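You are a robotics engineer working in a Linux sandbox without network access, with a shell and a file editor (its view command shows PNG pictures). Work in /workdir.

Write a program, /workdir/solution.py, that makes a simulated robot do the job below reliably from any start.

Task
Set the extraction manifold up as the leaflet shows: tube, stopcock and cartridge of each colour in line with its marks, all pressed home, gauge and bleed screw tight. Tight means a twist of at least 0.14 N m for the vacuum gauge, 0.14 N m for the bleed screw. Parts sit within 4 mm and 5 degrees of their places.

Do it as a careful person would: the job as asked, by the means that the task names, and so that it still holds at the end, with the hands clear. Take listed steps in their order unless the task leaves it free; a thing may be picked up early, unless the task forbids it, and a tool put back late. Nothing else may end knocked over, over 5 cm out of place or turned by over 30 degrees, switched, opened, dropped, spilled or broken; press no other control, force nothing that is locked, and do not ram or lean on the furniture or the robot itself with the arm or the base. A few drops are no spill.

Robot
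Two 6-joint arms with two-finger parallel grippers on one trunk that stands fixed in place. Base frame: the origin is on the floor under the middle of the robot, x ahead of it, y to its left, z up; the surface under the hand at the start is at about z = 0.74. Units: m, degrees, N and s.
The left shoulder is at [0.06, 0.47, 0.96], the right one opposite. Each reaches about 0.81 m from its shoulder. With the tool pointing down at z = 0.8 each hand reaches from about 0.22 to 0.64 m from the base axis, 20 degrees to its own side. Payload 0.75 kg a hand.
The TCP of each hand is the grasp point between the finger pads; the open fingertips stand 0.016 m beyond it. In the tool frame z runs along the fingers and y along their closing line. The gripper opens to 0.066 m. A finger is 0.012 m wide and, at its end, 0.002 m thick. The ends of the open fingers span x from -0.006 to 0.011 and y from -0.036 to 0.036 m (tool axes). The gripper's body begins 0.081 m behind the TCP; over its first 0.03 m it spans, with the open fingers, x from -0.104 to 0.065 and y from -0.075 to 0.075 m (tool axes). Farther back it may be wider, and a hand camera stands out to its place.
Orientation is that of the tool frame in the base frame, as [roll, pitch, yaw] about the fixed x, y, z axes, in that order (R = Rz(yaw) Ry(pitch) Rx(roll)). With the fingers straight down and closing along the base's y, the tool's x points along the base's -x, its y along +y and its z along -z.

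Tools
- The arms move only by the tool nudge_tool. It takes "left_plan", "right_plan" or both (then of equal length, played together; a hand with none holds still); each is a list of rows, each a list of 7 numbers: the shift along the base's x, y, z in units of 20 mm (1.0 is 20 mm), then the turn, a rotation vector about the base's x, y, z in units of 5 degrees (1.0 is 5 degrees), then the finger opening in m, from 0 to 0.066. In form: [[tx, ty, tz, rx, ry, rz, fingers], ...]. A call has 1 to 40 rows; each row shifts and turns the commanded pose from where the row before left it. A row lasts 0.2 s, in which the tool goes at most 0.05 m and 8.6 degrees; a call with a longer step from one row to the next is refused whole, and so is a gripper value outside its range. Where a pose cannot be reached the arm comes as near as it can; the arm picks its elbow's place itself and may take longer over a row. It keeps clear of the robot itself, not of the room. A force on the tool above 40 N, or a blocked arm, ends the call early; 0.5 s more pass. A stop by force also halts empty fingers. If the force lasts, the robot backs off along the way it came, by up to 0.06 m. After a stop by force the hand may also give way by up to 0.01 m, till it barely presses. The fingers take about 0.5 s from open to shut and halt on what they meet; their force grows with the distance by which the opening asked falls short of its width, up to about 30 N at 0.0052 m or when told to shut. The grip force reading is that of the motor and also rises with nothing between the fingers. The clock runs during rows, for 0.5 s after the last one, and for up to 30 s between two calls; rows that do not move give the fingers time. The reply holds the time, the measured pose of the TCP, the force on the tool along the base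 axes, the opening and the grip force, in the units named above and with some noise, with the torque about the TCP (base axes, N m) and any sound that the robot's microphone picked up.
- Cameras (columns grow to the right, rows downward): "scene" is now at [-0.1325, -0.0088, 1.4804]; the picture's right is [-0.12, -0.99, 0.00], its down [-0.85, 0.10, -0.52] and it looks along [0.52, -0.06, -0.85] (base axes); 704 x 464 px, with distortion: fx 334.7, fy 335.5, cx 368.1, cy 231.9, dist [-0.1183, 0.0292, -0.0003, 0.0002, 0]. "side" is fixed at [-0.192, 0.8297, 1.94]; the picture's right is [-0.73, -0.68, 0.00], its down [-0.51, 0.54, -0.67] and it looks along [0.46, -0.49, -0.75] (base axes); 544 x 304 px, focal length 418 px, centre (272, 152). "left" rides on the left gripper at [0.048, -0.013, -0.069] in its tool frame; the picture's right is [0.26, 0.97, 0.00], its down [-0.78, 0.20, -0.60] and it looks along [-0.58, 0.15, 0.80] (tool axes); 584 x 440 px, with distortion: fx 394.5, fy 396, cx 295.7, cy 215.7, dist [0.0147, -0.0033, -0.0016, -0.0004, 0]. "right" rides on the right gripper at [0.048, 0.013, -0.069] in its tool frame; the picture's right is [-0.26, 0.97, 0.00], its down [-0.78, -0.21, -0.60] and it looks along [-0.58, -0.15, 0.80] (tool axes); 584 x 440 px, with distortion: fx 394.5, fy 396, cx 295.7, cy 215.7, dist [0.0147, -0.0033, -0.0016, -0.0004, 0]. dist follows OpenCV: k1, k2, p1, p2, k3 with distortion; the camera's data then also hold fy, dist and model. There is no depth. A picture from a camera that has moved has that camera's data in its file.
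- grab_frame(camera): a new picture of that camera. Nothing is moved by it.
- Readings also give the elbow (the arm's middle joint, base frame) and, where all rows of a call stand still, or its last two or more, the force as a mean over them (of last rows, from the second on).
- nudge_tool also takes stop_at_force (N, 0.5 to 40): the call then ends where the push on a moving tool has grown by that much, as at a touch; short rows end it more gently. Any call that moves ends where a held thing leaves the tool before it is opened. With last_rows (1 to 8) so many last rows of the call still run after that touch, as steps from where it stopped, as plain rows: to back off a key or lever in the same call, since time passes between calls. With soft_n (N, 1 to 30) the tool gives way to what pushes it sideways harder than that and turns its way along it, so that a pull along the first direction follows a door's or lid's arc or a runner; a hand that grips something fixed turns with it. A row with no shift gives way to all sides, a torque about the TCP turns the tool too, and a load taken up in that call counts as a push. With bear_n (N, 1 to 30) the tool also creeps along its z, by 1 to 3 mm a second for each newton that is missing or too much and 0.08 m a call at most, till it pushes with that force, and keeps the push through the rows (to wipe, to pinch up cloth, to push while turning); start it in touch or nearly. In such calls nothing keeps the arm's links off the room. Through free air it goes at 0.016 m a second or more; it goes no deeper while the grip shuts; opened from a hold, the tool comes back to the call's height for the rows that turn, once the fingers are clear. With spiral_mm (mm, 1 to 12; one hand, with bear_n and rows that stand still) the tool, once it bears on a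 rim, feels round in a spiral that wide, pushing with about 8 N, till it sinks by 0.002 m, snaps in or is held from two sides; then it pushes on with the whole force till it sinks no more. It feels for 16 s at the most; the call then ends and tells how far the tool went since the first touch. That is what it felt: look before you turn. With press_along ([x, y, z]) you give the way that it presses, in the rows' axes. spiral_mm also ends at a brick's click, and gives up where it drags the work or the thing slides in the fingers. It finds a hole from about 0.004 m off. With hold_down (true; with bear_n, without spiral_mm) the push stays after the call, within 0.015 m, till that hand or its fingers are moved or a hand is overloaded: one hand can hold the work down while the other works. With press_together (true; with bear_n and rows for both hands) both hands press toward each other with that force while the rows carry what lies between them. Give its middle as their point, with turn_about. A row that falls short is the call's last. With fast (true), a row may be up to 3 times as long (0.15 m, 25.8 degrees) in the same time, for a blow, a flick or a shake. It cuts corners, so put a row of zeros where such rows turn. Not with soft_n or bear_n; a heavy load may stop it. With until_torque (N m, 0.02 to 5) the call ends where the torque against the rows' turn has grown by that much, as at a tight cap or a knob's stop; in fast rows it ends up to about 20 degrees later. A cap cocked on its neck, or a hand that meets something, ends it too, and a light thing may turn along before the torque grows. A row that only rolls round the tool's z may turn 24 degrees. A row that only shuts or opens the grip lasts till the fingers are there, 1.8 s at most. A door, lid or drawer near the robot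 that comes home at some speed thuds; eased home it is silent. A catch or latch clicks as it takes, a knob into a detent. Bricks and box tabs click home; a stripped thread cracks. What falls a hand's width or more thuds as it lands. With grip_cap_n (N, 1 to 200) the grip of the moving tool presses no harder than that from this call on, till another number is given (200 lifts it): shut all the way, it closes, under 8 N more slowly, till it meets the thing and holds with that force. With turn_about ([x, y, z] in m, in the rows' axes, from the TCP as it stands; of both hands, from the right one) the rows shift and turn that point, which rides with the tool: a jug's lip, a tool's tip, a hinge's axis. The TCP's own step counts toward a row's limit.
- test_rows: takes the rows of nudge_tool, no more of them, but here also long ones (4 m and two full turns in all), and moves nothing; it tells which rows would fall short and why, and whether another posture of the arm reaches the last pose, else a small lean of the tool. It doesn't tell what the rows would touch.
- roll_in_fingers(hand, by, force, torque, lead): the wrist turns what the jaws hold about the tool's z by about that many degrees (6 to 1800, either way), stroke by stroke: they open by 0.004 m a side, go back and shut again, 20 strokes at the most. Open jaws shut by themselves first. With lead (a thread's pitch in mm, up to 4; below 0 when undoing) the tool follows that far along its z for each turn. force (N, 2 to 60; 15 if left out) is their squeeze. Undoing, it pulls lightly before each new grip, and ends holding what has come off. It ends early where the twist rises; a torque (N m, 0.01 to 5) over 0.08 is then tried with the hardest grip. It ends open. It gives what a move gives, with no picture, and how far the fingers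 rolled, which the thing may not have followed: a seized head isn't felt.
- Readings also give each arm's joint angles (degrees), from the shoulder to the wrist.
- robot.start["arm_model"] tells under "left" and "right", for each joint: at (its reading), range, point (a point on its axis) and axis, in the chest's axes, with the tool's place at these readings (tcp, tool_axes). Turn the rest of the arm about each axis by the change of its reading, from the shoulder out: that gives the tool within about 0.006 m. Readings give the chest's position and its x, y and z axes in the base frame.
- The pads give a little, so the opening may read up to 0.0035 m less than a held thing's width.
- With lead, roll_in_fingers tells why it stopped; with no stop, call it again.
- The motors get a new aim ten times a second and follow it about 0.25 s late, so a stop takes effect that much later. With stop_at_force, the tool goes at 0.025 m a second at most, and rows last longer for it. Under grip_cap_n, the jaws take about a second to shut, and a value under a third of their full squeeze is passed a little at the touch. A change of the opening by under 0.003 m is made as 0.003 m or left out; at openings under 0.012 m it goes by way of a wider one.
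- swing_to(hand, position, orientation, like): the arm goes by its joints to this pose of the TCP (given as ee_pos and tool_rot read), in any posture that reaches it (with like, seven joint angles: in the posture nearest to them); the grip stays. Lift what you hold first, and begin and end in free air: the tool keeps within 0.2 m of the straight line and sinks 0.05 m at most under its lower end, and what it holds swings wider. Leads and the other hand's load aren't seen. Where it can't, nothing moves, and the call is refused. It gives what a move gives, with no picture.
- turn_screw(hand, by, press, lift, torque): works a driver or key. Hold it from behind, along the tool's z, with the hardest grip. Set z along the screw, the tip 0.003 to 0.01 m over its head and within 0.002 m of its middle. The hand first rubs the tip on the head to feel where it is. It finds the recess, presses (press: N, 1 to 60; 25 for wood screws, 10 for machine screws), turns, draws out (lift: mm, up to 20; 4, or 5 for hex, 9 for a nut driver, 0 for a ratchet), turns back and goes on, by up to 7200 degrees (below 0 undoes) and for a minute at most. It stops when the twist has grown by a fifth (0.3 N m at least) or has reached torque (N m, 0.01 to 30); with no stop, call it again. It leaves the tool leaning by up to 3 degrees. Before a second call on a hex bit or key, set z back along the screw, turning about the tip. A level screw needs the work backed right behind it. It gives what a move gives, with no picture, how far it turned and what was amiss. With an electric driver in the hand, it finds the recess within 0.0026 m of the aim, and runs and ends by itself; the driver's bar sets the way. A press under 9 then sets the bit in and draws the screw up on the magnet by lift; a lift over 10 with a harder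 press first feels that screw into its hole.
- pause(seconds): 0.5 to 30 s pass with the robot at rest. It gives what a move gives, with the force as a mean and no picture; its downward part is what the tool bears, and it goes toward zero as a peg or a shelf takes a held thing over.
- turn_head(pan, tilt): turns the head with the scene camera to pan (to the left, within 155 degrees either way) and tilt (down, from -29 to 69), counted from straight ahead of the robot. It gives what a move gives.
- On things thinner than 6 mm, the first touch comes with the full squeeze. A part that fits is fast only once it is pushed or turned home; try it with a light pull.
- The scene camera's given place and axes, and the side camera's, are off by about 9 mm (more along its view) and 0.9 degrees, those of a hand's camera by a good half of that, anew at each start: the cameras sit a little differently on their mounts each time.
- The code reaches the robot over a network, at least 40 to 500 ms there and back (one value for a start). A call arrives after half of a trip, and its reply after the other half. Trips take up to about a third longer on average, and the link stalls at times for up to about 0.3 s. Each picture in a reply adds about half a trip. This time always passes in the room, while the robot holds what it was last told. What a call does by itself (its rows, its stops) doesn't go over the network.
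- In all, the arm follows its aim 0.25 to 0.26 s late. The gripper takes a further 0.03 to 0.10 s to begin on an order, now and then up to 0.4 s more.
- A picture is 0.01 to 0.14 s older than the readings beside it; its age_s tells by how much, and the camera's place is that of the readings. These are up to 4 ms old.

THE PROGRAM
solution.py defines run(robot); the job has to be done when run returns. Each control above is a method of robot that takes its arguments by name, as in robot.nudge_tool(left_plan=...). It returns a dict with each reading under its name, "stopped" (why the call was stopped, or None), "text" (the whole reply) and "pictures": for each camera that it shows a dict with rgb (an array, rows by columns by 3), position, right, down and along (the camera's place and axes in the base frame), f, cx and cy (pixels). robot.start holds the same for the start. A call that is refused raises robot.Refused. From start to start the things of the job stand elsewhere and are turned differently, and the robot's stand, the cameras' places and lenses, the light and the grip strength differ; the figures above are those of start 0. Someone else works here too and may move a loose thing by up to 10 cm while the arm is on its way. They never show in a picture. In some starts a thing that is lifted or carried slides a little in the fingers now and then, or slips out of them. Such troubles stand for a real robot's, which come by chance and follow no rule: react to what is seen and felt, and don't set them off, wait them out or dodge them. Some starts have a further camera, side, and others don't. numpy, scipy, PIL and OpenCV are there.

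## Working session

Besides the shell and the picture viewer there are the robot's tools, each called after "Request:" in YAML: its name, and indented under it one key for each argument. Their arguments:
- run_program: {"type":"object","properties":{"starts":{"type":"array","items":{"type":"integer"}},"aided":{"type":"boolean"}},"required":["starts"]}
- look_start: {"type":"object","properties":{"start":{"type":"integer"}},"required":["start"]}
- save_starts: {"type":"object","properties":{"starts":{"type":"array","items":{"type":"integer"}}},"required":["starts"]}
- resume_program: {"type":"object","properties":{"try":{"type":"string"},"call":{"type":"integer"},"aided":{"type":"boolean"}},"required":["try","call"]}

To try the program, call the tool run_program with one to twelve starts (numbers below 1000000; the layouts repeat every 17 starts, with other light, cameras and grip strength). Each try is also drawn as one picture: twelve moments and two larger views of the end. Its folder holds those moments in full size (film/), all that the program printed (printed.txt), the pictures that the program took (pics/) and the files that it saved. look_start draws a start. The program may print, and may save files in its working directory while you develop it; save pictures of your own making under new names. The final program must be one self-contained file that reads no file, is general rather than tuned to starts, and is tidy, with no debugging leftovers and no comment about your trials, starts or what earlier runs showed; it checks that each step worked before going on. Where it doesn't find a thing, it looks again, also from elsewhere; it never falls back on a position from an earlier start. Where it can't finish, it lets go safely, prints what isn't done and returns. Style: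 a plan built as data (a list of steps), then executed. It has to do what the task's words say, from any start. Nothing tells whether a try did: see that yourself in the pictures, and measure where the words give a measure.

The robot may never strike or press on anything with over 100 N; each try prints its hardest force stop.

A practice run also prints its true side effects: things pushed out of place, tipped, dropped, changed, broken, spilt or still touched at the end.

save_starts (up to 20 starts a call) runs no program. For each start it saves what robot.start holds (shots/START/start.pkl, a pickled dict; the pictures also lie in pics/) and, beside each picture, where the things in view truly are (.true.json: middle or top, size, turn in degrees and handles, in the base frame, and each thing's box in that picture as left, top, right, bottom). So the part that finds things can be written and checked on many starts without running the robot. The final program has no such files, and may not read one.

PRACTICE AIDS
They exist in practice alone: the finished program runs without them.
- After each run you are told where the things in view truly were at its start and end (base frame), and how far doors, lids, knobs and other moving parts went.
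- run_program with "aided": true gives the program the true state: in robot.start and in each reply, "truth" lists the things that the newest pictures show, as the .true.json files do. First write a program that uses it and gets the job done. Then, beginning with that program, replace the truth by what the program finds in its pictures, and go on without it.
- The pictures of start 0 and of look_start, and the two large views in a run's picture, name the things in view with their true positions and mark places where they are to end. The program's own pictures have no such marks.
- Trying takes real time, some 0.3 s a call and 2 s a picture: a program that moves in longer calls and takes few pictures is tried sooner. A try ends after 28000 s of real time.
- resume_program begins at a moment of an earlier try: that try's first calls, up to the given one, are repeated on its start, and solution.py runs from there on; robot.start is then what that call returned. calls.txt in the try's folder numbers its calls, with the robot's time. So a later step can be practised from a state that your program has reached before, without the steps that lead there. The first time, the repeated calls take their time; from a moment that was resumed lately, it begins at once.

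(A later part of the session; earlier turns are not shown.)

```bash
cd /workdir/dev; cat p9_plan.py; cat t123.py; cat t124.py
```

```text
# ----------------------------------------------------------------------------------------------
# Choosing grasps, and where the tank should stand
# ----------------------------------------------------------------------------------------------

# How high a thing is taken, how wide it is there and how far the fingers open for it (mm); from which
# sides (None if it is round) and with what tilts; how high over its seat it meets the mouth (mm).
Handling = namedtuple("Handling", "height width opening headings tilts entry")
HANDLING = {
    "carrier": Handling(53, 38, 56, (0, 180), (0, 8, 16, 24, -8, -16, -24), 89),
    "carrier's edge": Handling(0, 5, 24, (0, 180), (0, 15, 30, -15), 0),
    "tube": Handling(67, 16, 25, None, (0, 8, 16, 24), 47),
    "lid": Handling(51, 26, 44, (0, 180), (0, 10, 20, 30, -10, -20, -30), 27),
    "gauge": Handling(30, 40, 54, None, (0, 10, 20, 30, 40, 48), 1.5),
    "bleed screw": Handling(26, 25.4, 40, None, (0, 10, 20, 30, 40, 48), 1.5),
    "stopcock": Handling(29, 12, 23, (90, 78, 102, 65, 115, -90, -65, -115), (0, 10, 20, 28, 35, 42), 8),
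    "cartridge": Handling(58, 15.6, 26, None, (0, 10, 20, 28, 35, 42, 49, 56), 8),
}
HOVER = 30 * MM
# How much further than usual the pads go past a stopcock's axis, to keep off its handle.
OFF_HANDLE = 2.5 * MM
# What a grip costs in which the stopcock hides its handle from the hand's camera.
HIDDEN_HANDLE = 0.6
# Where the open tank may be taken by a wall: x, y, heading, the most tilt, and what a metre of way costs there.
Wall = namedtuple("Wall", "x y heading tilt price")
LONG_WALLS = [Wall(x * way, y, 90 - 90 * way, 40 if x == -100 else 28, 1 + abs(x) / 25)
              for x in (-100, -55, 0, 55, 100) for y in (-36, 36) for way in (1, -1)]
END_WALLS = [Wall(x, 0, heading, 40, 7) for x in (-137, 137) for heading in (90, -90)]
# The tank as it is when each kind of part is fetched: boxes of some length, width and height (mm).
CLOSED_TANK = (300, 78, 112), (272, 36, 146)
TANK_BULK = {"carrier": [(296, 94, TANK_RIM)], "tube": [(280, 78, TANK_RIM)], "lid": [(280, 78, TANK_RIM)],
             "gauge": CLOSED_TANK[:1], "bleed screw": CLOSED_TANK, "stopcock": CLOSED_TANK,
             "cartridge": (*CLOSED_TANK, (156, 20, 211))}
WALL_HEIGHT, REGRASP = 88, 0.3
# What a plan costs, whether it takes the tank the other way round, and its first move, if it has one.
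Move = namedtuple("Move", "cost turned hand wall frames")


def held_at(point, heading, tilt):
    """The tool's pose when its pads hold the point (mm)."""
    return tool_pose(np.array(point) * MM, heading, tilt) @ pose(-PAD)


def opening_for(kind, start=np.eye(4)):
    """How far the fingers open for a thing; wider if they are to swivel it into a start pose as they shut."""
    return min(round(HANDLING[kind].opening + 0.011 * lean_of(start) ** 2) * MM, WIDEST)


def grips_for(kind):
    """The tool's poses in a thing's axes, each with a cost for being awkward."""
    handling = HANDLING[kind]
    for heading in handling.headings or (0,):
        for tilt in handling.tilts:
            grip, awkward = held_at((0, 0, handling.height), heading, tilt), 0.15 * (tilt / 40) ** 2 + 0.05 * (tilt < 0)
            awkward += ramp(tilt, 35, 60) ** 2
            if kind == "stopcock":
                awkward += abs(wrap(heading - 90)) / 1000
                if heading > 0:
                    grip = pose(apply(planar(0, 0, heading), (OFF_HANDLE, 0, 0))) @ grip
                else:
                    awkward += HIDDEN_HANDLE
            yield grip, awkward


class Stands:
    """Places and directions that a thing may have on the bench, as arrays that broadcast."""

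    def __init__(self, x, y, yaw, limit=STRETCH):
        self.x, self.y, self.yaw, self.limit = x, y, yaw, limit

    @classmethod
    def at(cls, frame):
        return cls(*frame[:2, 3], yaw_of(frame))

    def place(self, point):
        cos, sin = np.cos(np.radians(self.yaw)), np.sin(np.radians(self.yaw))
        return self.x + cos * point[0] - sin * point[1], self.y + sin * point[0] + cos * point[1]

    def strain(self, hand, seat, grip, is_round=False, most_roll=150):
        """What it costs the hand to hold a thing at that seat of each stand; infinite if it cannot."""
        wrist = grip @ pose(-UP * hand.linkage.hand)
        x, y, z = hand.linkage.shoulder
        xs, ys = self.place((seat if is_round else seat @ wrist)[:3, 3])
        away = np.hypot(xs - x, ys - y) + is_round * wrist[0, 3]
        stretch = np.hypot(away, BENCH + (seat @ wrist)[2, 3] - z) / (hand.linkage.upper + hand.linkage.fore)
        roll = 0 if is_round else wrap(np.degrees(np.arctan2(ys - y, xs - x)) - self.yaw - heading_of(seat @ grip))
        return np.where((stretch < self.limit) & (np.abs(roll) < most_roll), stretch_cost(stretch), np.inf)

    def apart(self, tool, points, size):
        """How far a hand's points are from a box (mm) at each stand, at least."""
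        points, half, gap = apply(tool, points), np.array(size) * MM / 2, -np.inf
        points = points[points[:, 2] < BENCH + 2 * half[2] + 8 * MM]
        for angle in (self.yaw, self.yaw + 90, heading_of(tool), heading_of(tool) + 90):
            cos, sin, skew = np.cos(np.radians(angle)), np.sin(np.radians(angle)), np.radians(angle - self.yaw)
            along = np.multiply.outer(cos, points[:, 0]) + np.multiply.outer(sin, points[:, 1])
            middle = cos * self.x + sin * self.y
            spread = half[0] * np.abs(np.cos(skew)) + half[1] * np.abs(np.sin(skew))
            gap = np.maximum(gap, np.maximum(along.min(-1) - middle, middle - along.max(-1)) - spread)
        return gap

    def room(self, free):
        """How far the tank at each stand is from the nearest place on the map that is not free."""
        distances = cv2.distanceTransform(np.pad(free, 1), cv2.DIST_L2, 5)[1:-1, 1:-1]
        distances = (distances - cv2.distanceTransform(1 - free, cv2.DIST_L2, 5)) * MAP_CELL
        least = np.inf
        for point in product(np.linspace(-0.14, 0.14, 13), (-0.039, 0, 0.039)):
            cells = [np.rint((v - corner) / MAP_CELL).astype(int).clip(0, count - 1)
                     for v, corner, count in zip(self.place(point), MAP_CENTRE - MAP_REACH, free.shape)]
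            least = np.minimum(least, distances[cells[0], cells[1]])
        return least


def footprints(things, margin=0.0):
    """The cells of the map that the things stand on."""
    covered = np.zeros(np.rint(2 * MAP_REACH / MAP_CELL).astype(int), np.uint8)
    for thing in things:
        cells = (apply(thing.frame, thing.outline(margin))[:, :2] - MAP_CENTRE + MAP_REACH) / MAP_CELL
        cv2.fillConvexPoly(covered, np.rint(cells[:, ::-1] * 16).astype(np.int32), 1, shift=4)
    return covered


def free_spots(bench, hand, grip):
    """Rated places at the side of the bench where a hand can set the carrier or the lid down, the best first."""
    xs, ys = np.arange(0.2, 0.62, 0.02), np.sign(hand.linkage.shoulder[1]) * np.arange(0.1, 0.66, 0.02)
    yaws = np.arange(0, 360, 15)
    stands = Stands(xs[:, None], ys, yaws[:, None, None], STRETCH - 0.04)
    room = stands.room(bench.ground & ~footprints(bench.things))
    inner = np.minimum(*[np.abs(stands.place((x, 0))[1]) for x in (-0.15, 0.15)])
    costs = stands.strain(hand, lift(0.04), grip, most_roll=100) + np.where(room > 0.025, 0.1 * np.abs(ys), np.inf)
    costs = costs + 0.3 * ramp(room, 0.07, 0.025) ** 2 + ramp(inner, 0.24, 0)
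    order = np.unravel_index(np.argsort(costs, None)[:np.isfinite(costs).sum()], costs.shape)
    return [(costs[k, i, j], planar(xs[i], ys[j], yaws[k], BENCH)) for k, i, j in zip(*order)]


def lying_spots(bench, hand, kind):
    """Rated poses on the bench, as flat as may be, in which a hand can leave the part that it holds; the best first."""
    (model, grip, *_), spots = hand.load, []
    for place, tilt in product(bench.open_places(), (-45, -30, 0, 30, 45)):
        rest = tool_pose((0, 0, 0), hand.bearing(place), tilt) @ grip
        x, y, _ = place - apply(rest, model.corners.mean(0))
        rest = pose((x, y, BENCH - lowest(model, rest))) @ rest
        cost = hand.cost_at(rest @ inverse(grip), opening_for(kind), least=-3 * MM)
        spots.append((cost + abs(rest[2, 2]) + abs(hand.distance(rest) - 0.45), rest))
    return sorted((spot for spot in spots if np.isfinite(spot[0])), key=lambda spot: spot[0])


class Errand(namedtuple("Errand", "kind source part target seat")):
    """A thing or a part of one (then source is its rack) that goes to a seat, given in the target's axes."""

    @property
    def name(self):
        return f"{self.part.colour} {self.kind}" if self.kind in BANDS else self.kind

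    @property
    def start(self):
        """Where it is, in its source's axes."""
        return self.source.seat(self.part) if self.part else np.eye(4)

    @property
    def entry(self):
        """How high over its seat it meets the mouth."""
        return self.target.size[2] * MM - self.seat[2, 3] if self.target.is_rack else HANDLING[self.kind].entry * MM

    def effort(self, hands, stands, bulk):
        """What the errand costs, at best, with the tank at each stand, where its bulk may hinder the fetching."""
        handling, best = HANDLING[self.kind], np.inf
        is_round, over = handling.headings is None, lift(self.entry + HOVER + STACKING[self.target.name]) @ self.seat
        start, points = self.source.frame @ self.start, hand_points(handling.opening * MM)
        for hand, (grip, awkward) in product(hands, grips_for(self.kind)):
            fetch = np.inf
            for swing in (-90, -45, 0, 45, 90) if is_round else (0,):
                faced = planar(*start[:2, 3], hand.bearing(start[:3, 3]) + swing, start[2, 3])
                tool = (faced if is_round else start) @ grip
                cost = max(hand.strain(tool), hand.strain(lift(0.04) @ tool))
                if np.isfinite(cost):
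                    for size in bulk:
                        cost = cost + 2 * ramp(stands.apart(tool, points, size), 0.02, -0.03) ** 2
                    fetch = np.minimum(fetch, cost)
            if np.isfinite(fetch).any():
                best = np.minimum(best, fetch + awkward + stands.strain(hand, over, grip, is_round))
        if self.part in (GAUGE, BLEED):
            upright = held_at((0, 0, handling.height), 0, 0)
            best = best + np.minimum(*[2 * stands.strain(hand, over, upright, True) for hand in hands])
        return best


class Stations:
    """Plans the moves of the open tank, on a grid of stands that has its present one in it."""

    def __init__(self, bench, hands):
        self.bench, self.hands, self.efforts = bench, hands, {}
        (x, y), yaw = bench.tank.frame[:2, 3], yaw_of(bench.tank.frame)
        xs, ys = [v + 0.02 * np.arange(min(round((low - v) / 0.02), 0), max(round((high - v) / 0.02), 0) + 1)
                  for v, low, high in ((x, 0.26, 0.62), (y, -0.24, 0.24))]
        self.shape = (36, len(xs), len(ys))
        self.here = [np.ravel_multi_index((k, np.abs(xs - x).argmin(), np.abs(ys - y).argmin()), self.shape)
                     for k in (0, 18)]
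        limit = np.full(self.shape, STRETCH - 0.02)
        limit.flat[self.here] = STRETCH
        self.stands = Stands(xs[:, None], ys, yaw + 10.0 * np.arange(36)[:, None, None], limit)

    def frame(self, index):
        k, i, j = np.unravel_index(index, self.shape)
        return planar(self.stands.x[i, 0], self.stands.y[j], self.stands.yaw[k, 0, 0], BENCH)

    def next_move(self, phases, aside=None):
        """The first move of the best plan for phases, which are lists of errands, with one thing out of the way."""
        bench, costs = self.bench, 0.0
        for index in reversed(range(len(phases))):
            gone = [aside] + [errand.source for phase in phases[:index] for errand in phase if not errand.part]
            obstacles = [t for t in bench.things if t not in bench.tank.stack + gone]
            room = self.stands.room(bench.ground & ~footprints(obstacles) | footprints([bench.tank]))
            empty = bench.carrier not in bench.tank.stack + gone[1:]
            costs = costs + 0.3 * ramp(room, 0.02, -0.01) ** 2 + self._cost(phases[index], aside)
            walls = [] if bench.lid in bench.tank.stack else LONG_WALLS + END_WALLS * empty
            costs, leads, holds = self._spread(costs, room, walls)
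        here = min(self.here[:1 + empty], key=lambda node: costs.flat[node])
        log('COST %.2f' % costs.flat[here])  #D
        node, count, frames = leads[here], costs.size, []
        hand, wall = holds[node // count - 1] if node >= count else (None, None)
        while node >= count:
            frames.append(self.frame(node % count))
            node = leads[node]
        return Move(costs.flat[here], here != self.here[0], hand, wall, frames)

    def _cost(self, errands, aside):
        """The cost of a phase at each stand, by the hardest errand of each kind."""
        hardest = {}
        for errand in errands:
            key = errand.name, errand.source is aside
            if key not in self.efforts:
                bulk = () if errand.source is aside else TANK_BULK[errand.kind]
                self.efforts[key] = np.broadcast_to(errand.effort(self.hands, self.stands, bulk), self.shape)
            hardest[errand.kind] = np.maximum(hardest.get(errand.kind, 0), self.efforts[key])
        return sum(hardest.values())

    def _spread(self, goal_costs, room, walls):
        """The least cost from each stand on, by way of holds on the tank's walls and the moves they allow.
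        Nodes are the stands, first with no hold and then with each; leads gives the next node on the way."""
        count, cells = goal_costs.size, np.arange(goal_costs.size).reshape(self.shape)
        toll = np.where(room > -0.015, 1 + 60 * ramp(room, 0.025, -0.015) ** 3, np.inf)
        holds, edges = [], []
        for hand, wall in product(self.hands, walls):
            grip = held_at((wall.x, wall.y, WALL_HEIGHT + 15), wall.heading, wall.tilt)
            strain = self.stands.strain(hand, np.eye(4), grip, most_roll=115)
            rate = (toll * (wall.price + 3 * strain)).ravel()
            holds.append((hand, wall))
            first, able = len(holds) * count, np.flatnonzero(np.isfinite(rate))
            edges += [(able + first, able, REGRASP + strain.flat[able]), (able, able + first, np.full(len(able), 1e-6))]
            for step in ((1, 0, 0), (0, 1, 0), (0, 0, 1), (0, 1, 1), (0, 1, -1)):
                others = np.roll(np.pad(cells, ((0, 0), (1, 1), (1, 1)), constant_values=-1), step, (0, 1, 2))
                others = others[:, 1:-1, 1:-1].ravel()[able]
                joined = (others >= 0) & np.isfinite(rate[others])
                ends = able[joined], others[joined]
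                weights = 0.01 * np.linalg.norm(step) * (rate[ends[0]] + rate[ends[1]])
                edges += [(ends[0] + first, ends[1] + first, weights), (ends[1] + first, ends[0] + first, weights)]
        goal, goals = (len(holds) + 1) * count, np.flatnonzero(np.isfinite(goal_costs))
        edges.append((np.full(len(goals), goal), goals, goal_costs.flat[goals] + 1e-6))
        sources, targets, weights = map(np.concatenate, zip(*edges))
        costs, leads = dijkstra(csr_matrix((weights, (sources, targets)), (goal + 1, goal + 1)), indices=goal,
                                return_predecessors=True)
        return costs[:count].reshape(self.shape), np.where(leads == goal, -1, leads), holds


def errands_for(bench):
    """For each kind of thing, the errands that are still to be done."""
    errands = {kind: [] for kind in HANDLING}
    for thing in (bench.carrier, bench.lid):
        if thing not in bench.tank.stack:
            errands[thing.name].append(Errand(thing.name, thing, None, bench.tank, lift(STACKING[thing.name])))
    for rack in bench.racks:
        for part in rack.holds:
            target = bench.carrier if part.kind == "tube" else bench.lid
            errands[part.kind].append(Errand(part.kind, rack, part, target, seat_for(part)))
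    return errands
from t61 import *
Hand.calibrate=lambda s,d:None
def crew_for(run):
    d=rundir(run); f=sorted(x for x in glob.glob(d+'/pics/*_scene.png') if '/000_' not in x)[0]
    data=json.load(open(f[:-4]+'.json')); data['rgb']=np.array(Image.open(f).convert('RGB'))
    class Rb:
        start=pickle.load(open('/workdir/shots/0/start.pkl','rb'))
        def grab_frame(camera): return {'pictures':{'scene':data}}
    crew=Crew(Rb); crew.bench.survey(); return crew,data
if __name__=='__main__':
    crew,data=crew_for(sys.argv[1]); b=crew.bench
    for t in b.things: print(t.name,t.frame[:2,3].round(3),round(yaw_of(t.frame)))
    im=top(b,sc=600); k=kinds_in(Picture(data))['bench']
    raw=data['rgb'][...,::-1]; km=cv2.cvtColor((k*255).astype('uint8'),cv2.COLOR_GRAY2BGR)
    low=cv2.resize(np.hstack([raw,km]),(900,round(900*raw.shape[0]/2/raw.shape[1])))
    cv2.imwrite('/tmp/a.png',np.vstack([im,low]))
from t123 import *
def scene(run):
    d=rundir(run); f=sorted(x for x in glob.glob(d+'/pics/*_scene.png') if '/000_' not in x)[0]
    data=json.load(open(f[:-4]+'.json')); data['rgb']=np.array(Image.open(f).convert('RGB')); return data
if __name__=='__main__':
    data=scene(sys.argv[1]); p=Picture(data); sh=tones(cv2.GaussianBlur(p.colours,(0,0),1.5)); print(p.bench)
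    ys=slice(150,345)
    def cm(a,lo,hi): return cv2.applyColorMap((np.clip((a-lo)/(hi-lo),0,1)*255).astype('uint8'),cv2.COLORMAP_JET)[ys]
    cv2.imwrite('/tmp/a.png',np.vstack([data['rgb'][ys,:,::-1],cm(np.exp(sh[...,0])-.08,.7,1.3),cm(sh[...,1],-.04,.12),cm(sh[...,2],-.04,.12)]))
    for n,(x,y) in dict(tank=(400,282),tank2=(360,275),glare=(560,250),glare2=(420,235),left=(200,250),front=(400,320),far=(600,270),lid=(530,285)).items():
        print(n,data['rgb'][y-2:y+3,x-2:x+3].mean((0,1)).round(),(np.exp(sh[y,x,0])-.08).round(2),sh[y,x,1:].round(3))
```

```bash
cd /workdir/dev; python t124.py 061_start136; cat p7_hand.py | sed -n 1,278p
```

```text
[234.556 201.667 159.111]
tank [189. 177. 142.] 0.86 [0.076 0.014]
tank2 [186. 174. 137.] 0.84 [0.076 0.   ]
glare [253. 223. 176.] 1.09 [0.021 0.   ]
glare2 [253. 226. 178.] 1.1 [0.037 0.001]
left [237. 206. 162.] 1.01 [ 0.01 -0.  ]
front [239. 208. 164.] 1.02 [ 0.01  -0.002]
far [254. 230. 183.] 1.12 [0.048 0.009]
lid [254. 255. 250.] 1.3 [0.141 0.208]
# ----------------------------------------------------------------------------------------------
# The hands: arms that see
# ----------------------------------------------------------------------------------------------

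STRETCH, MOVED = 0.975, 15 * MM
# What the robot keeps its hands out of: its base, and a radius round each arm's pedestal.
BASE_FRONT, BASE_TOP, PEDESTAL = 0.168, 0.835, 0.12
PAD = np.array([2, 0, 6]) * MM
# Slack of a fit (mm, degrees) and its searches (pixels): before the arm's errors are known, at the first
# look after a long way, and at a look soon after another.
ROUGH_LOOK = {"slack": (12, 12, 6, 2, 2, 4), "searches": (48, 16, 6, 4)}
FIRST_LOOK = {"slack": (8, 8, 2, 0.5, 0.5, 3), "searches": (32, 10, 6, 4)}
NEXT_LOOK = {"slack": (1.5, 1.5, 1.2, 0.3, 0.3, 0.5), "searches": (14, 6, 4)}
# The same for a load that has kept its place in the fingers, and for one that has slid.
HELD = {"slack": (2, 1.2, 2, 1.2, 3, 6), "searches": (16, 6, 4)}
SLID = {"slack": (5, 1.2, 8, 1.2, 10, 10), "searches": (56, 16, 6, 4)}
# The angles by which a kind of part may have spun round its own axis unnoticed, and any load between the pads.
SPINS, SWINGS = {"stopcock": (-22, 22, -45, 45, -68, 68)}, (-20, 20, -40, 40, -60, 60)
# A thing in the hand: its pose in the tool's axes, as last seen and as it was taken.
Load = namedtuple("Load", "model grip taken spins", defaults=[()])


@lru_cache
def hand_points(opening):
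    """Points all over the fingers and the front of the gripper, in the tool's axes."""
    points = []
    for z in np.arange(16, -61, -5.0):
        half, thick = min(5 + 0.28 * (16 - z), 17.6) + 10 * (z < -32), min(1.7 + 0.436 * (16 - z), 26)
        middle = max(3.5 - 0.078 * (16 - z), 0)
        points += [(middle + x, side * (opening / MM / 2 + y), z)
                   for side in (1, -1) for x in (-half, 0, half) for y in (0.1 * (16 - z), thick)]
    rail = [(x, z) for x in (-22, 0, 22) for z in (-75, -100)]
    camera = (35, -78), (48, -70), (61, -71), (68, -87)
    housing = (-40, -87), (-60, -92), (-80, -95), (-105, -97), (-120, -120)
    for profile, half in ((rail, 77), (camera, 32), (housing, 28), (((-42, -145), (42, -145)), 42)):
        points += [(x, y, z) for x, z in profile for y in np.linspace(-half, half, half // 6)]
    return np.array(points) * MM


def stretch_cost(stretch):
    return sum(weight * np.maximum(excess, 0) ** 2
               for weight, excess in ((30, stretch - 0.9), (300, stretch - 0.945), (10, 0.42 - stretch)))


def sound(fit):
    """Whether a fit is borne out all round, or else mostly, with the thing just where it was expected."""
    if fit.support > 0.6 and np.linalg.norm(fit.change[:3]) < (6 if fit.support > 0.75 else 2) * MM:
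        return fit.weakest > 0.1 and fit.doubt < 3 * MM
    return fit.support > 0.45 and fit.weakest > 0.25 and fit.doubt < 2.5 * MM


def likeliest(fits):
    """The first of the fits, unless another is clearly better."""
    return max(fits, key=lambda fit: fit.support + 0.1 * (fit is fits[0]))


class Hand(Arm):
    """An arm with a camera, which keeps the map up to date."""

    def __init__(self, robot, side, bench):
        super().__init__(robot, side)
        self.bench = bench
        self.load = None
        self.mount, self.bench_colour, self.mount_support = None, None, 0.0
        self.calibrate(robot.start["pictures"][side])

    def calibrate(self, data):
        """Learns from a picture of the open fingers how the camera really sits on the hand."""
        picture = Picture(data)
        picture.frame = inverse(self.tool) @ picture.frame
        fit = Fit(picture, fingers(WIDEST), [], np.eye(4), (8, 8, 8, 0.7, 0.7, 0.7), searches=(64, 24, 8, 4))
        if fit.support >= self.mount_support:
            self.mount, self.bench_colour = inverse(fit.frame) @ picture.frame, picture.bench
            self.mount_support = fit.support

    def stretch(self, targets):
        return self.linkage.stretch(np.asarray(targets))

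    def distance(self, frame):
        return np.linalg.norm(frame[:3, 3] - self.linkage.shoulder)

    def bearing(self, place):
        """The heading from the shoulder to a place."""
        x, y = place[:2] - self.linkage.shoulder[:2]
        return np.degrees(np.arctan2(y, x))

    # Seeing

    def grab(self):
        reply = self.robot.grab_frame(camera=self.side)
        self.listen(reply)
        return reply["pictures"][self.side]

    def picture(self):
        return Picture(self.grab(), self.tool @ self.mount, self.bench_colour)

    def scene(self, without):
        """What the camera may see besides one model."""
        scene = [(fingers(self.width), self.tool)]
        scene += [(t.model, t.frame) for t in self.bench.things if np.linalg.norm((t.frame - self.tool)[:3, 3]) < 0.55]
        if self.load:
            scene.append((self.load.model, self.tool @ self.load.grip))
        return [(model, frame) for model, frame in scene if model is not without]

    def find(self, picture, thing, focus=(0, 0, 0), manner=FIRST_LOOK, others=()):
        """The fit of a thing at its place on the map or else some way from it, if there is a sound one. The
        edges of a row of marks or parts also fit one step along the row, but their colours don't."""
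        others = self.scene(thing.model) + list(others)

        def true(fit):
            return sound(fit) and (fit.support > 0.85 or not miscoloured(picture, thing.model, fit.frame, others))

        fits = [Fit(picture, thing.model, others, thing.frame, pivot=focus, **manner)]
        if thing is self.bench.stray:
            return fits[0] if sound(fits[0]) or fits[0].weakest > 0.55 else None
        if fits[0].support < 0.8 or not true(fits[0]):
            guesses = search_bench(picture, kinds_in(picture), thing.probes, thing.frame[:2, 3], (0.12, 0.12),
                                   yaw_of(thing.frame) + np.arange(-30, 31, 3), 3 * MM, base=thing.frame[2, 3])
            manner = dict(manner, searches=FIRST_LOOK["searches"])
            fits += [Fit(picture, thing.model, others, guess, pivot=focus, **manner) for _, guess in guesses]
        fits = [fit for fit in fits if true(fit)]
        return likeliest(fits) if fits else None

    def settle(self, thing, seen, focus=(0, 0, 0)):
        """Moves a thing on the map to where it is seen, and tells how far that is. Its height is known,
        and corrects the hand's."""
        was, now, swing = apply(thing.frame, focus), apply(seen, focus), yaw_of(seen @ inverse(thing.frame))
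        self.correct(self.offsets, self.shift + UP * (was - now)[2])
        thing.move_to(planar(*now[:2], swing, was[2]) @ pose(-was) @ thing.frame)
        return np.linalg.norm((now - was)[:2]) + 0.1 * abs(np.radians(swing))

    def glance(self, thing, focus):
        """Follows the load in the hand, and a thing if it shows well where the map has it. Returns the fit."""
        picture = self.picture()
        if self.load:
            self.regard_load(picture)
        fit = Fit(picture, thing.model, self.scene(thing.model), thing.frame, pivot=focus, **NEXT_LOOK)
        if sound(fit):
            self.settle(thing, fit.frame, focus)
            picture.frame = self.tool @ self.mount
        return fit

    def look(self, thing, focus=(0, 0, 0), first=False):
        """Places the thing anew on the map, and the load in the hand, from one picture, which it returns."""
        if first:
            picture = self.picture()
            if self.load:
                self.regard_load(picture)
        else:
            fit = self.glance(thing, focus)
            picture = fit.matches.picture
            if sound(fit) or fit.matches.count < 100:
                return picture
        fit = self.find(picture, thing, focus)
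        if not fit:
            raise Lost(thing)
        if self.settle(thing, fit.frame, focus) > MOVED:
            raise Moved(f"the {thing.name} has moved")
        picture.frame = self.tool @ self.mount
        return picture

    def regard_load(self, picture):
        """Sees how the load sits now; it can slide and turn in the plane of the pads, and roll between them.
        Tells whether it was made out."""
        model, grip, taken, spins = self.load

        def fit_at(guess, manner):
            return Fit(picture, model, self.scene(model), self.tool @ guess, pivot=apply(inverse(guess), PAD),
                       axes=spin(2, np.radians(heading_of(inverse(guess)))), **manner)

        fits = [fit_at(taken, HELD)]
        if fits[0].weakest < 0.4:
            fits = [max(fits[0], fit_at(grip, HELD), key=lambda fit: fit.support + fit.weakest), fit_at(taken, SLID)]
        if max(fit.weakest for fit in fits) < 0.22:
            fits += [fit_at(taken @ planar(0, 0, angle), HELD) for angle in spins]
        if max(fit.weakest for fit in fits) < 0.33:
            swung = [fit_at(pose(PAD, spin(1, np.radians(angle))) @ pose(-PAD) @ taken, SLID) for angle in SWINGS]
            fits += [fit for fit in swung if fit.weakest > 0.45]
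        fit = likeliest(fits)
        if fit.support > 0.35:
            was, pads = grip, apply(inverse(taken), PAD)  #D
            grip = inverse(self.tool) @ fit.frame
            if np.linalg.norm((apply(grip, pads) - apply(was, pads))) > 2.5 * MM or np.linalg.norm(turn_vector((inverse(was) @ grip)[:3, :3])) > 0.07: log('SLIDE', _who(), fmt(inverse(was @ pose(pads)) @ grip @ pose(pads)), 's%.2f' % fit.support)  #D
            self.load = Load(model, grip, taken if fit is fits[0] else grip, spins)
        return fit.support > 0.35

    def stance(self, picture, thing, part, slack):
        """How a part stands to its seat on a thing; None if it is not seen there."""
        seat = thing.frame @ thing.seat(part)
        with thing.lacking(part):
            fit = likeliest([Fit(picture, Model(part_solids(part)), self.scene(None), seat @ planar(0, 0, angle), slack,
                                 searches=(24, 10, 6, 4)) for angle in (0, *SPINS.get(part.kind, ()))])
        log('CHECK', thing.name, part.kind, fmt(inverse(seat) @ fit.frame), 's%.2f' % fit.support)  #D
        return inverse(seat) @ fit.frame if fit.support > (0.55 if part.kind == "tube" else 0.35) else None

    def view(self, place, heading, tilt, distance):
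        """A pose from which the place shows just beyond the gap between the fingertips."""
        ray = unit(np.array([20, 0, 16]) * MM - self.mount[:3, 3])
        return self.within_reach(tool_pose(place, heading, tilt) @ pose(-self.mount[:3, 3] - distance * ray))

    # Moving

    def within_reach(self, target):
        """The target, drawn toward the shoulder, set more upright and rolled back as far as need be."""
        for _ in range(120):
            excess = self.linkage.excess(self.linkage.joints(target))
            if self.stretch(target) > STRETCH:
                target = pose(unit((self.linkage.shoulder - target[:3, 3]) * (1, 1, 0)) * 5 * MM) @ target
            elif excess[3:].any():
                swing = np.cross(UP, target[:3, 2]) if excess[3:5].any() else UP * np.sign(excess[5])
                target = pose(target[:3, 3], turn(0.03 * unit(swing)) @ target[:3, :3])
            else:
                break
        return target

    def strain(self, target):
        """What it costs the arm to be at the target; infinite if it cannot, or if the hand would meet the robot."""
        joints, stretch = self.linkage.joints(target), self.stretch(target)
        if stretch > STRETCH + 0.01 or self.linkage.excess(joints).any():
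            return np.inf
        if target[0, 3] < 0.4:
            points = apply(target, hand_points(0.03))
            on_base = (points[:, 0] < BASE_FRONT) & (points[:, 2] < BASE_TOP)
            if on_base.any() or np.linalg.norm(points[:, :2] - self.linkage.shoulder[:2], axis=1).min() < PEDESTAL:
                return np.inf
        return stretch_cost(stretch) + 0.03 * joints[5] ** 2 + 0.3 * ramp(np.degrees(joints[4]), 28, 10) ** 2

    def clearance(self, tools, points):
        """How near the points, given in the tool's axes, come to the bench or to a thing on it, up to 45 mm."""
        return self.bench.gaps(np.vstack([apply(tool, points) for tool in tools]), 45 * MM).min()

    @property
    def points(self):
        """Points all over the hand and its load, which may hang a little lower than it should."""
        if not self.load:
            return hand_points(self.opening)
        carried = np.vstack([self.load.model.edges(UP)[0][::4], self.load.model.corners - UP * 4 * MM])
        return np.vstack([hand_points(self.opening), apply(self.load.grip, carried)])

    def vantage(self, hover, place):
        """The camera looks forward past the fingertips, so it sees a place below from some way back, and with
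        the tool not too flat. Returns such a pose, and one over the hover pose that it can go straight on to."""
        points, backward = self.points, apply(planar(0, 0, heading_of(hover)), (-1, 0, 0))
        steeper = pose(rotation=spin(1, max(np.arcsin(-hover[:3, 2] @ backward) - np.radians(32), 0)))
        for height in np.arange(0, 0.09, 0.01):
            over = lift(height) @ hover
            for back in np.arange(0.01, 0.13, 0.01):
                view = pose(back * backward) @ over @ steeper
                x, _, z = apply(inverse(view), place) - self.mount[:3, 3]
                if -x > 0.42 * z:
                    break
            if self.clearance(self.linkage.between(over, view, 10 * MM), points) > 8 * MM:
                break
        return self.within_reach(view), self.within_reach(over)

    def travel(self, target, within=4 * MM):
        """Goes to the target, rising as far as it takes to pass over everything on the way."""
        start, points = self.tool, self.points
        lowest = max(start[2, 3], target[2, 3])
        for height in np.arange(lowest, max(BENCH + 0.4, lowest + MM), 0.015):
            ends = [self.within_reach(lift(height - end[2, 3]) @ end) for end in (start, target)]
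            route = [self.within_reach(tool) for tool in self.linkage.route(*ends)]
            if self.clearance(route, points) > 18 * MM:
                break
        self.go(*route, target, within=within, step=40 * MM)

    @property
    def parking(self):
        x, y, _ = self.linkage.shoulder
        return tool_pose((x + 0.24, y, BENCH + 0.29), 0)

    @property
    def parked(self):
        return self.miss(self.parking) < 30 * MM

    def park(self):
        if not self.parked:
            self.travel(self.parking, within=25 * MM)
```

View /tmp/a.png

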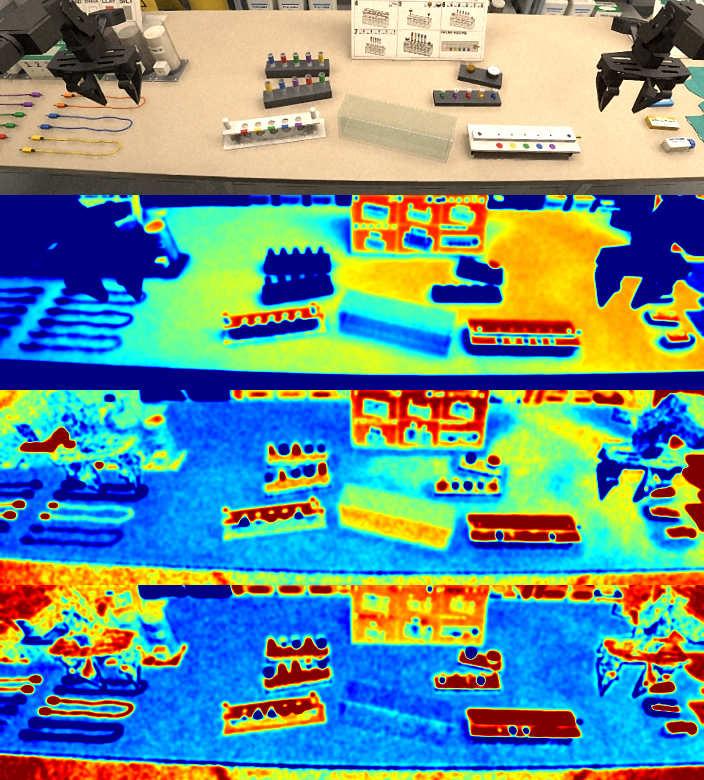

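```bash
cd /workdir/dev; mkdir -p bak19; cp p*.py bak19/; cat p8_racks.py; cat ed.py; cat t116.py
```

```text
# ----------------------------------------------------------------------------------------------
# The survey: what the racks hold, and how far the arms are off their readings
# ----------------------------------------------------------------------------------------------

ARM_DOUBT = np.r_[np.radians([0.8, 0.3, 0.3, 3.0, 2.0, 2.5]), np.array([4, 4, 3]) * MM]
# How far the scene camera's map may be off as a whole, and each thing on it (x, y, yaw).
MAP_DOUBT, PLACE_DOUBT = np.array([14 * MM, 12 * MM, 0.7]), np.array([7 * MM, 7 * MM, 2.5])
# From where a rack is looked at, one try after the other: swing, tilt, distance, and how far it is searched for.
RACK_VIEWS = ((0, 25, 0.25, 0.03), (0, 20, 0.27, 0.04), (20, 15, 0.27, 0.04), (-20, 30, 0.25, 0.06))
Sighting = namedtuple("Sighting", "hand readings thing in_tool")


def shown(picture, kinds, frame, points, kind):
    """For each row of points of a thing (mm), how much of it looks like a kind of surface."""
    pixels = picture.project(apply(frame, np.array(points) * MM))
    return (picture.sample(pixels, kinds[kind]) * picture.shows(pixels)).mean(1)


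def read_rack(picture, kinds, others, kind, rough, reach):
    """Takes the rack for one of this kind; returns how well that holds, the rack and its fit."""
    rack = make_rack(kind)
    frame = search_bench(picture, kinds, rack.probes, rough[:2, 3], (reach, reach),
                         yaw_of(rough) + np.arange(-10, 11, 2), 2 * MM, 1)[0][1]
    slots, certainty = (np.arange(5) - 2) * RACK_PITCH, 1.0
    for _ in range(2):
        if kind != "screw":
            band = [[(x + dx, 0, RACKS[kind][3] + BANDS[kind] + dz) for dx in (-3, 0, 3) for dz in (-5, -2, 2, 5)]
                    for x in slots]
            evidence = np.array([shown(picture, kinds, frame, band, colour) for colour in COLOURS]).T
            order = linear_sum_assignment(-evidence)[1]
            rack, certainty = make_rack(kind, [COLOURS[k] for k in order]), evidence[range(5), order].min()
        fit = Fit(picture, rack.model, others, frame, **ROUGH_LOOK)
        frame = fit.frame
    if kind == "stopcock":
        handles = [[(x, -13, z) for z in (20, 23, 26)] for x in slots]
        certainty = min(certainty, shown(picture, kinds, frame, handles, "vivid").mean())
    return sound(fit) * (certainty > 0.3) * fit.support, rack, fit


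class Survey:
    """Finds the errors of both arms and the places of things that best fit all sightings of those things."""

    def __init__(self, bench, hands):
        self.bench, self.hands, self.sightings, self.kinds = bench, hands, [], set(RACKS)
        self.rough = {thing: thing.frame for thing in bench.things}

    def read(self, hand, rack):
        """Learns from close by what a rack holds."""
        place, middle = rack.frame[:3, 3], UP * 0.6 * rack.model.corners[:, 2].max()
        facing = hand.bearing(place) + wrap(2 * (yaw_of(rack.frame) + 90 - hand.bearing(place))) / 2
        guesses = [(kind, angle) for kind in self.kinds for angle in (0, 180)[:1 + (kind in ("stopcock", "screw"))]]
        for swing, tilt, distance, reach in RACK_VIEWS:
            hand.travel(hand.view(place + middle, facing + swing, tilt, distance), within=10 * MM)
            picture = hand.picture()
            kinds, others = kinds_in(picture), hand.scene(rack.model)
            (score, read, fit), kind, angle = max(
                ((read_rack(picture, kinds, others, kind, rack.frame @ planar(0, 0, angle), reach), kind, angle)
                 for kind, angle in guesses), key=lambda found: (found[0][0], found[0][2].support))
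            log('READ', rack.name, kind, '%.2f' % score, fmt(inverse(rack.frame @ planar(0, 0, angle)) @ fit.frame))  #D
            if score > 0.72:
                self.kinds.remove(kind)
                read.frame = rack.frame @ planar(0, 0, angle)
                self.rough[read] = self.rough.pop(rack) @ planar(0, 0, angle)
                self.bench.racks[self.bench.racks.index(rack)] = read
                return self.record(hand, read, fit.frame)
            place = fit.frame[:3, 3] if fit.support > 0.6 else rack.frame[:3, 3]
        raise Trouble(f"the {rack.name} cannot be made out")

    def record(self, hand, thing, seen):
        if np.linalg.norm((seen - thing.frame)[:2, 3]) > (35 if self.sightings else 60) * MM:
            self.sightings = [sighting for sighting in self.sightings if sighting.thing is not thing]
            self.rough[thing] = planar(*seen[:2, 3], yaw_of(seen), BENCH) @ inverse(thing.frame) @ self.rough[thing]
        self.sightings.append(Sighting(hand, hand.joints - hand.offsets, thing, inverse(hand.tool) @ seen))
        best = least_squares(self._misfit, np.zeros(21 + 3 * len(self.rough)), loss="soft_l1", f_scale=3)
        errors, frames = self._unpack(best.x)
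        for other, error in errors.items():
            other.correct(error[:6], error[6:])
        for other, frame in frames.items():
            other.frame = frame
        log('CAL', hand.side, thing.name, np.degrees(hand.offsets).round(2), (hand.shift * 1e3).round(1), 'map', best.x[18:21].round(1), 'own', best.x[21:].reshape(-1, 3)[list(frames).index(thing)].round(1), 'res', best.fun[-6:].round(1), 'rms %.2f' % best.fun[len(best.x):].std())  #D

    def _unpack(self, unknowns):
        whole, changes = planar(*unknowns[18:21] * MAP_DOUBT), unknowns[21:].reshape(-1, 3) * PLACE_DOUBT
        return (dict(zip(self.hands, unknowns[:18].reshape(2, 9) * ARM_DOUBT)),
                {thing: whole @ frame @ planar(*change) for (thing, frame), change in zip(self.rough.items(), changes)})

    def _misfit(self, unknowns):
        errors, frames = self._unpack(unknowns)
        misfits = [unknowns]
        for hand, readings, thing, in_tool in self.sightings:
            tool = pose(errors[hand][6:] - hand.shift) @ hand.linkage.tool(readings + errors[hand][:6])
            off = inverse(frames[thing]) @ tool @ in_tool
            misfits += [off[:3, 3] / MM, 3 * np.degrees(turn_vector(off[:3, :3]))]
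        return np.concatenate(misfits)

    def circle(self, hand, thing):
        """Sights one thing from several sides."""
        for swing, tilt in ((-80, 20), (-35, 0), (35, 35), (80, 15)):
            place = thing.frame[:3, 3] + UP * 0.04
            view = hand.view(place, hand.bearing(place) + swing, tilt, 0.24)
            if np.isfinite(hand.strain(view)) and hand.clearance([view], hand_points(WIDEST)) > 0.04:
                hand.travel(view, within=15 * MM)
                fit = hand.find(hand.picture(), thing, manner=ROUGH_LOOK)
                if fit and fit.support > 0.6:
                    self.record(hand, thing, fit.frame)
def sub(fn,a,b,n=1):
    s=open('/workdir/dev/'+fn).read(); assert a in s,(fn,a); open('/workdir/dev/'+fn,'w').write(s.replace(a,b) if n==0 else s.replace(a,b,n))
def cut(fn,a,b,new):
    s=open('/workdir/dev/'+fn).read(); i=s.index(a); j=s.index(b,i) if b else len(s); open('/workdir/dev/'+fn,'w').write(s[:i]+new+s[j:])
import re,glob,collections,numpy as np
R=collections.defaultdict(list)
for f in sorted(glob.glob('/workdir/runs/05[238]_*/log.txt')):
    ls=open(f).read().split('\n'); head=None
    for i,l in enumerate(ls):
        m=re.search(r'===== (\S+) stopcock.*tilt (\d+) head (\S+)',l)
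        if m: head=int(float(m.group(3))); tilt=int(m.group(2)); col=m.group(1)
        m=re.search(r'CHECK lid stopcock \(.*\|\S+ \S+ (\S+)\) s(\S+)',l)
        if m:
            t=re.search(r'yaw (\S+)',ls[i+1]); R[head].append((float(m.group(1)),float(t.group(1)) if t else np.nan,tilt,f[14:26],col))
for h,v in sorted(R.items()):
    a=np.array([x[:2] for x in v]); d=a[:,0]-a[:,1]
    print(h,len(v),'est mean %.1f sd %.1f max %.1f'%(a[:,0].mean(),a[:,0].std(),abs(a[:,0]).max()),'true sd %.1f max %.0f'%(np.nanstd(a[:,1]),np.nanmax(abs(a[:,1]))),'err %.1f +- %.1f'%(np.nanmean(d),np.nanstd(d)), collections.Counter(x[2] for x in v))
    for x in v:
        if abs(x[0])>3 or abs(x[1])>3: print('   ',x)
```

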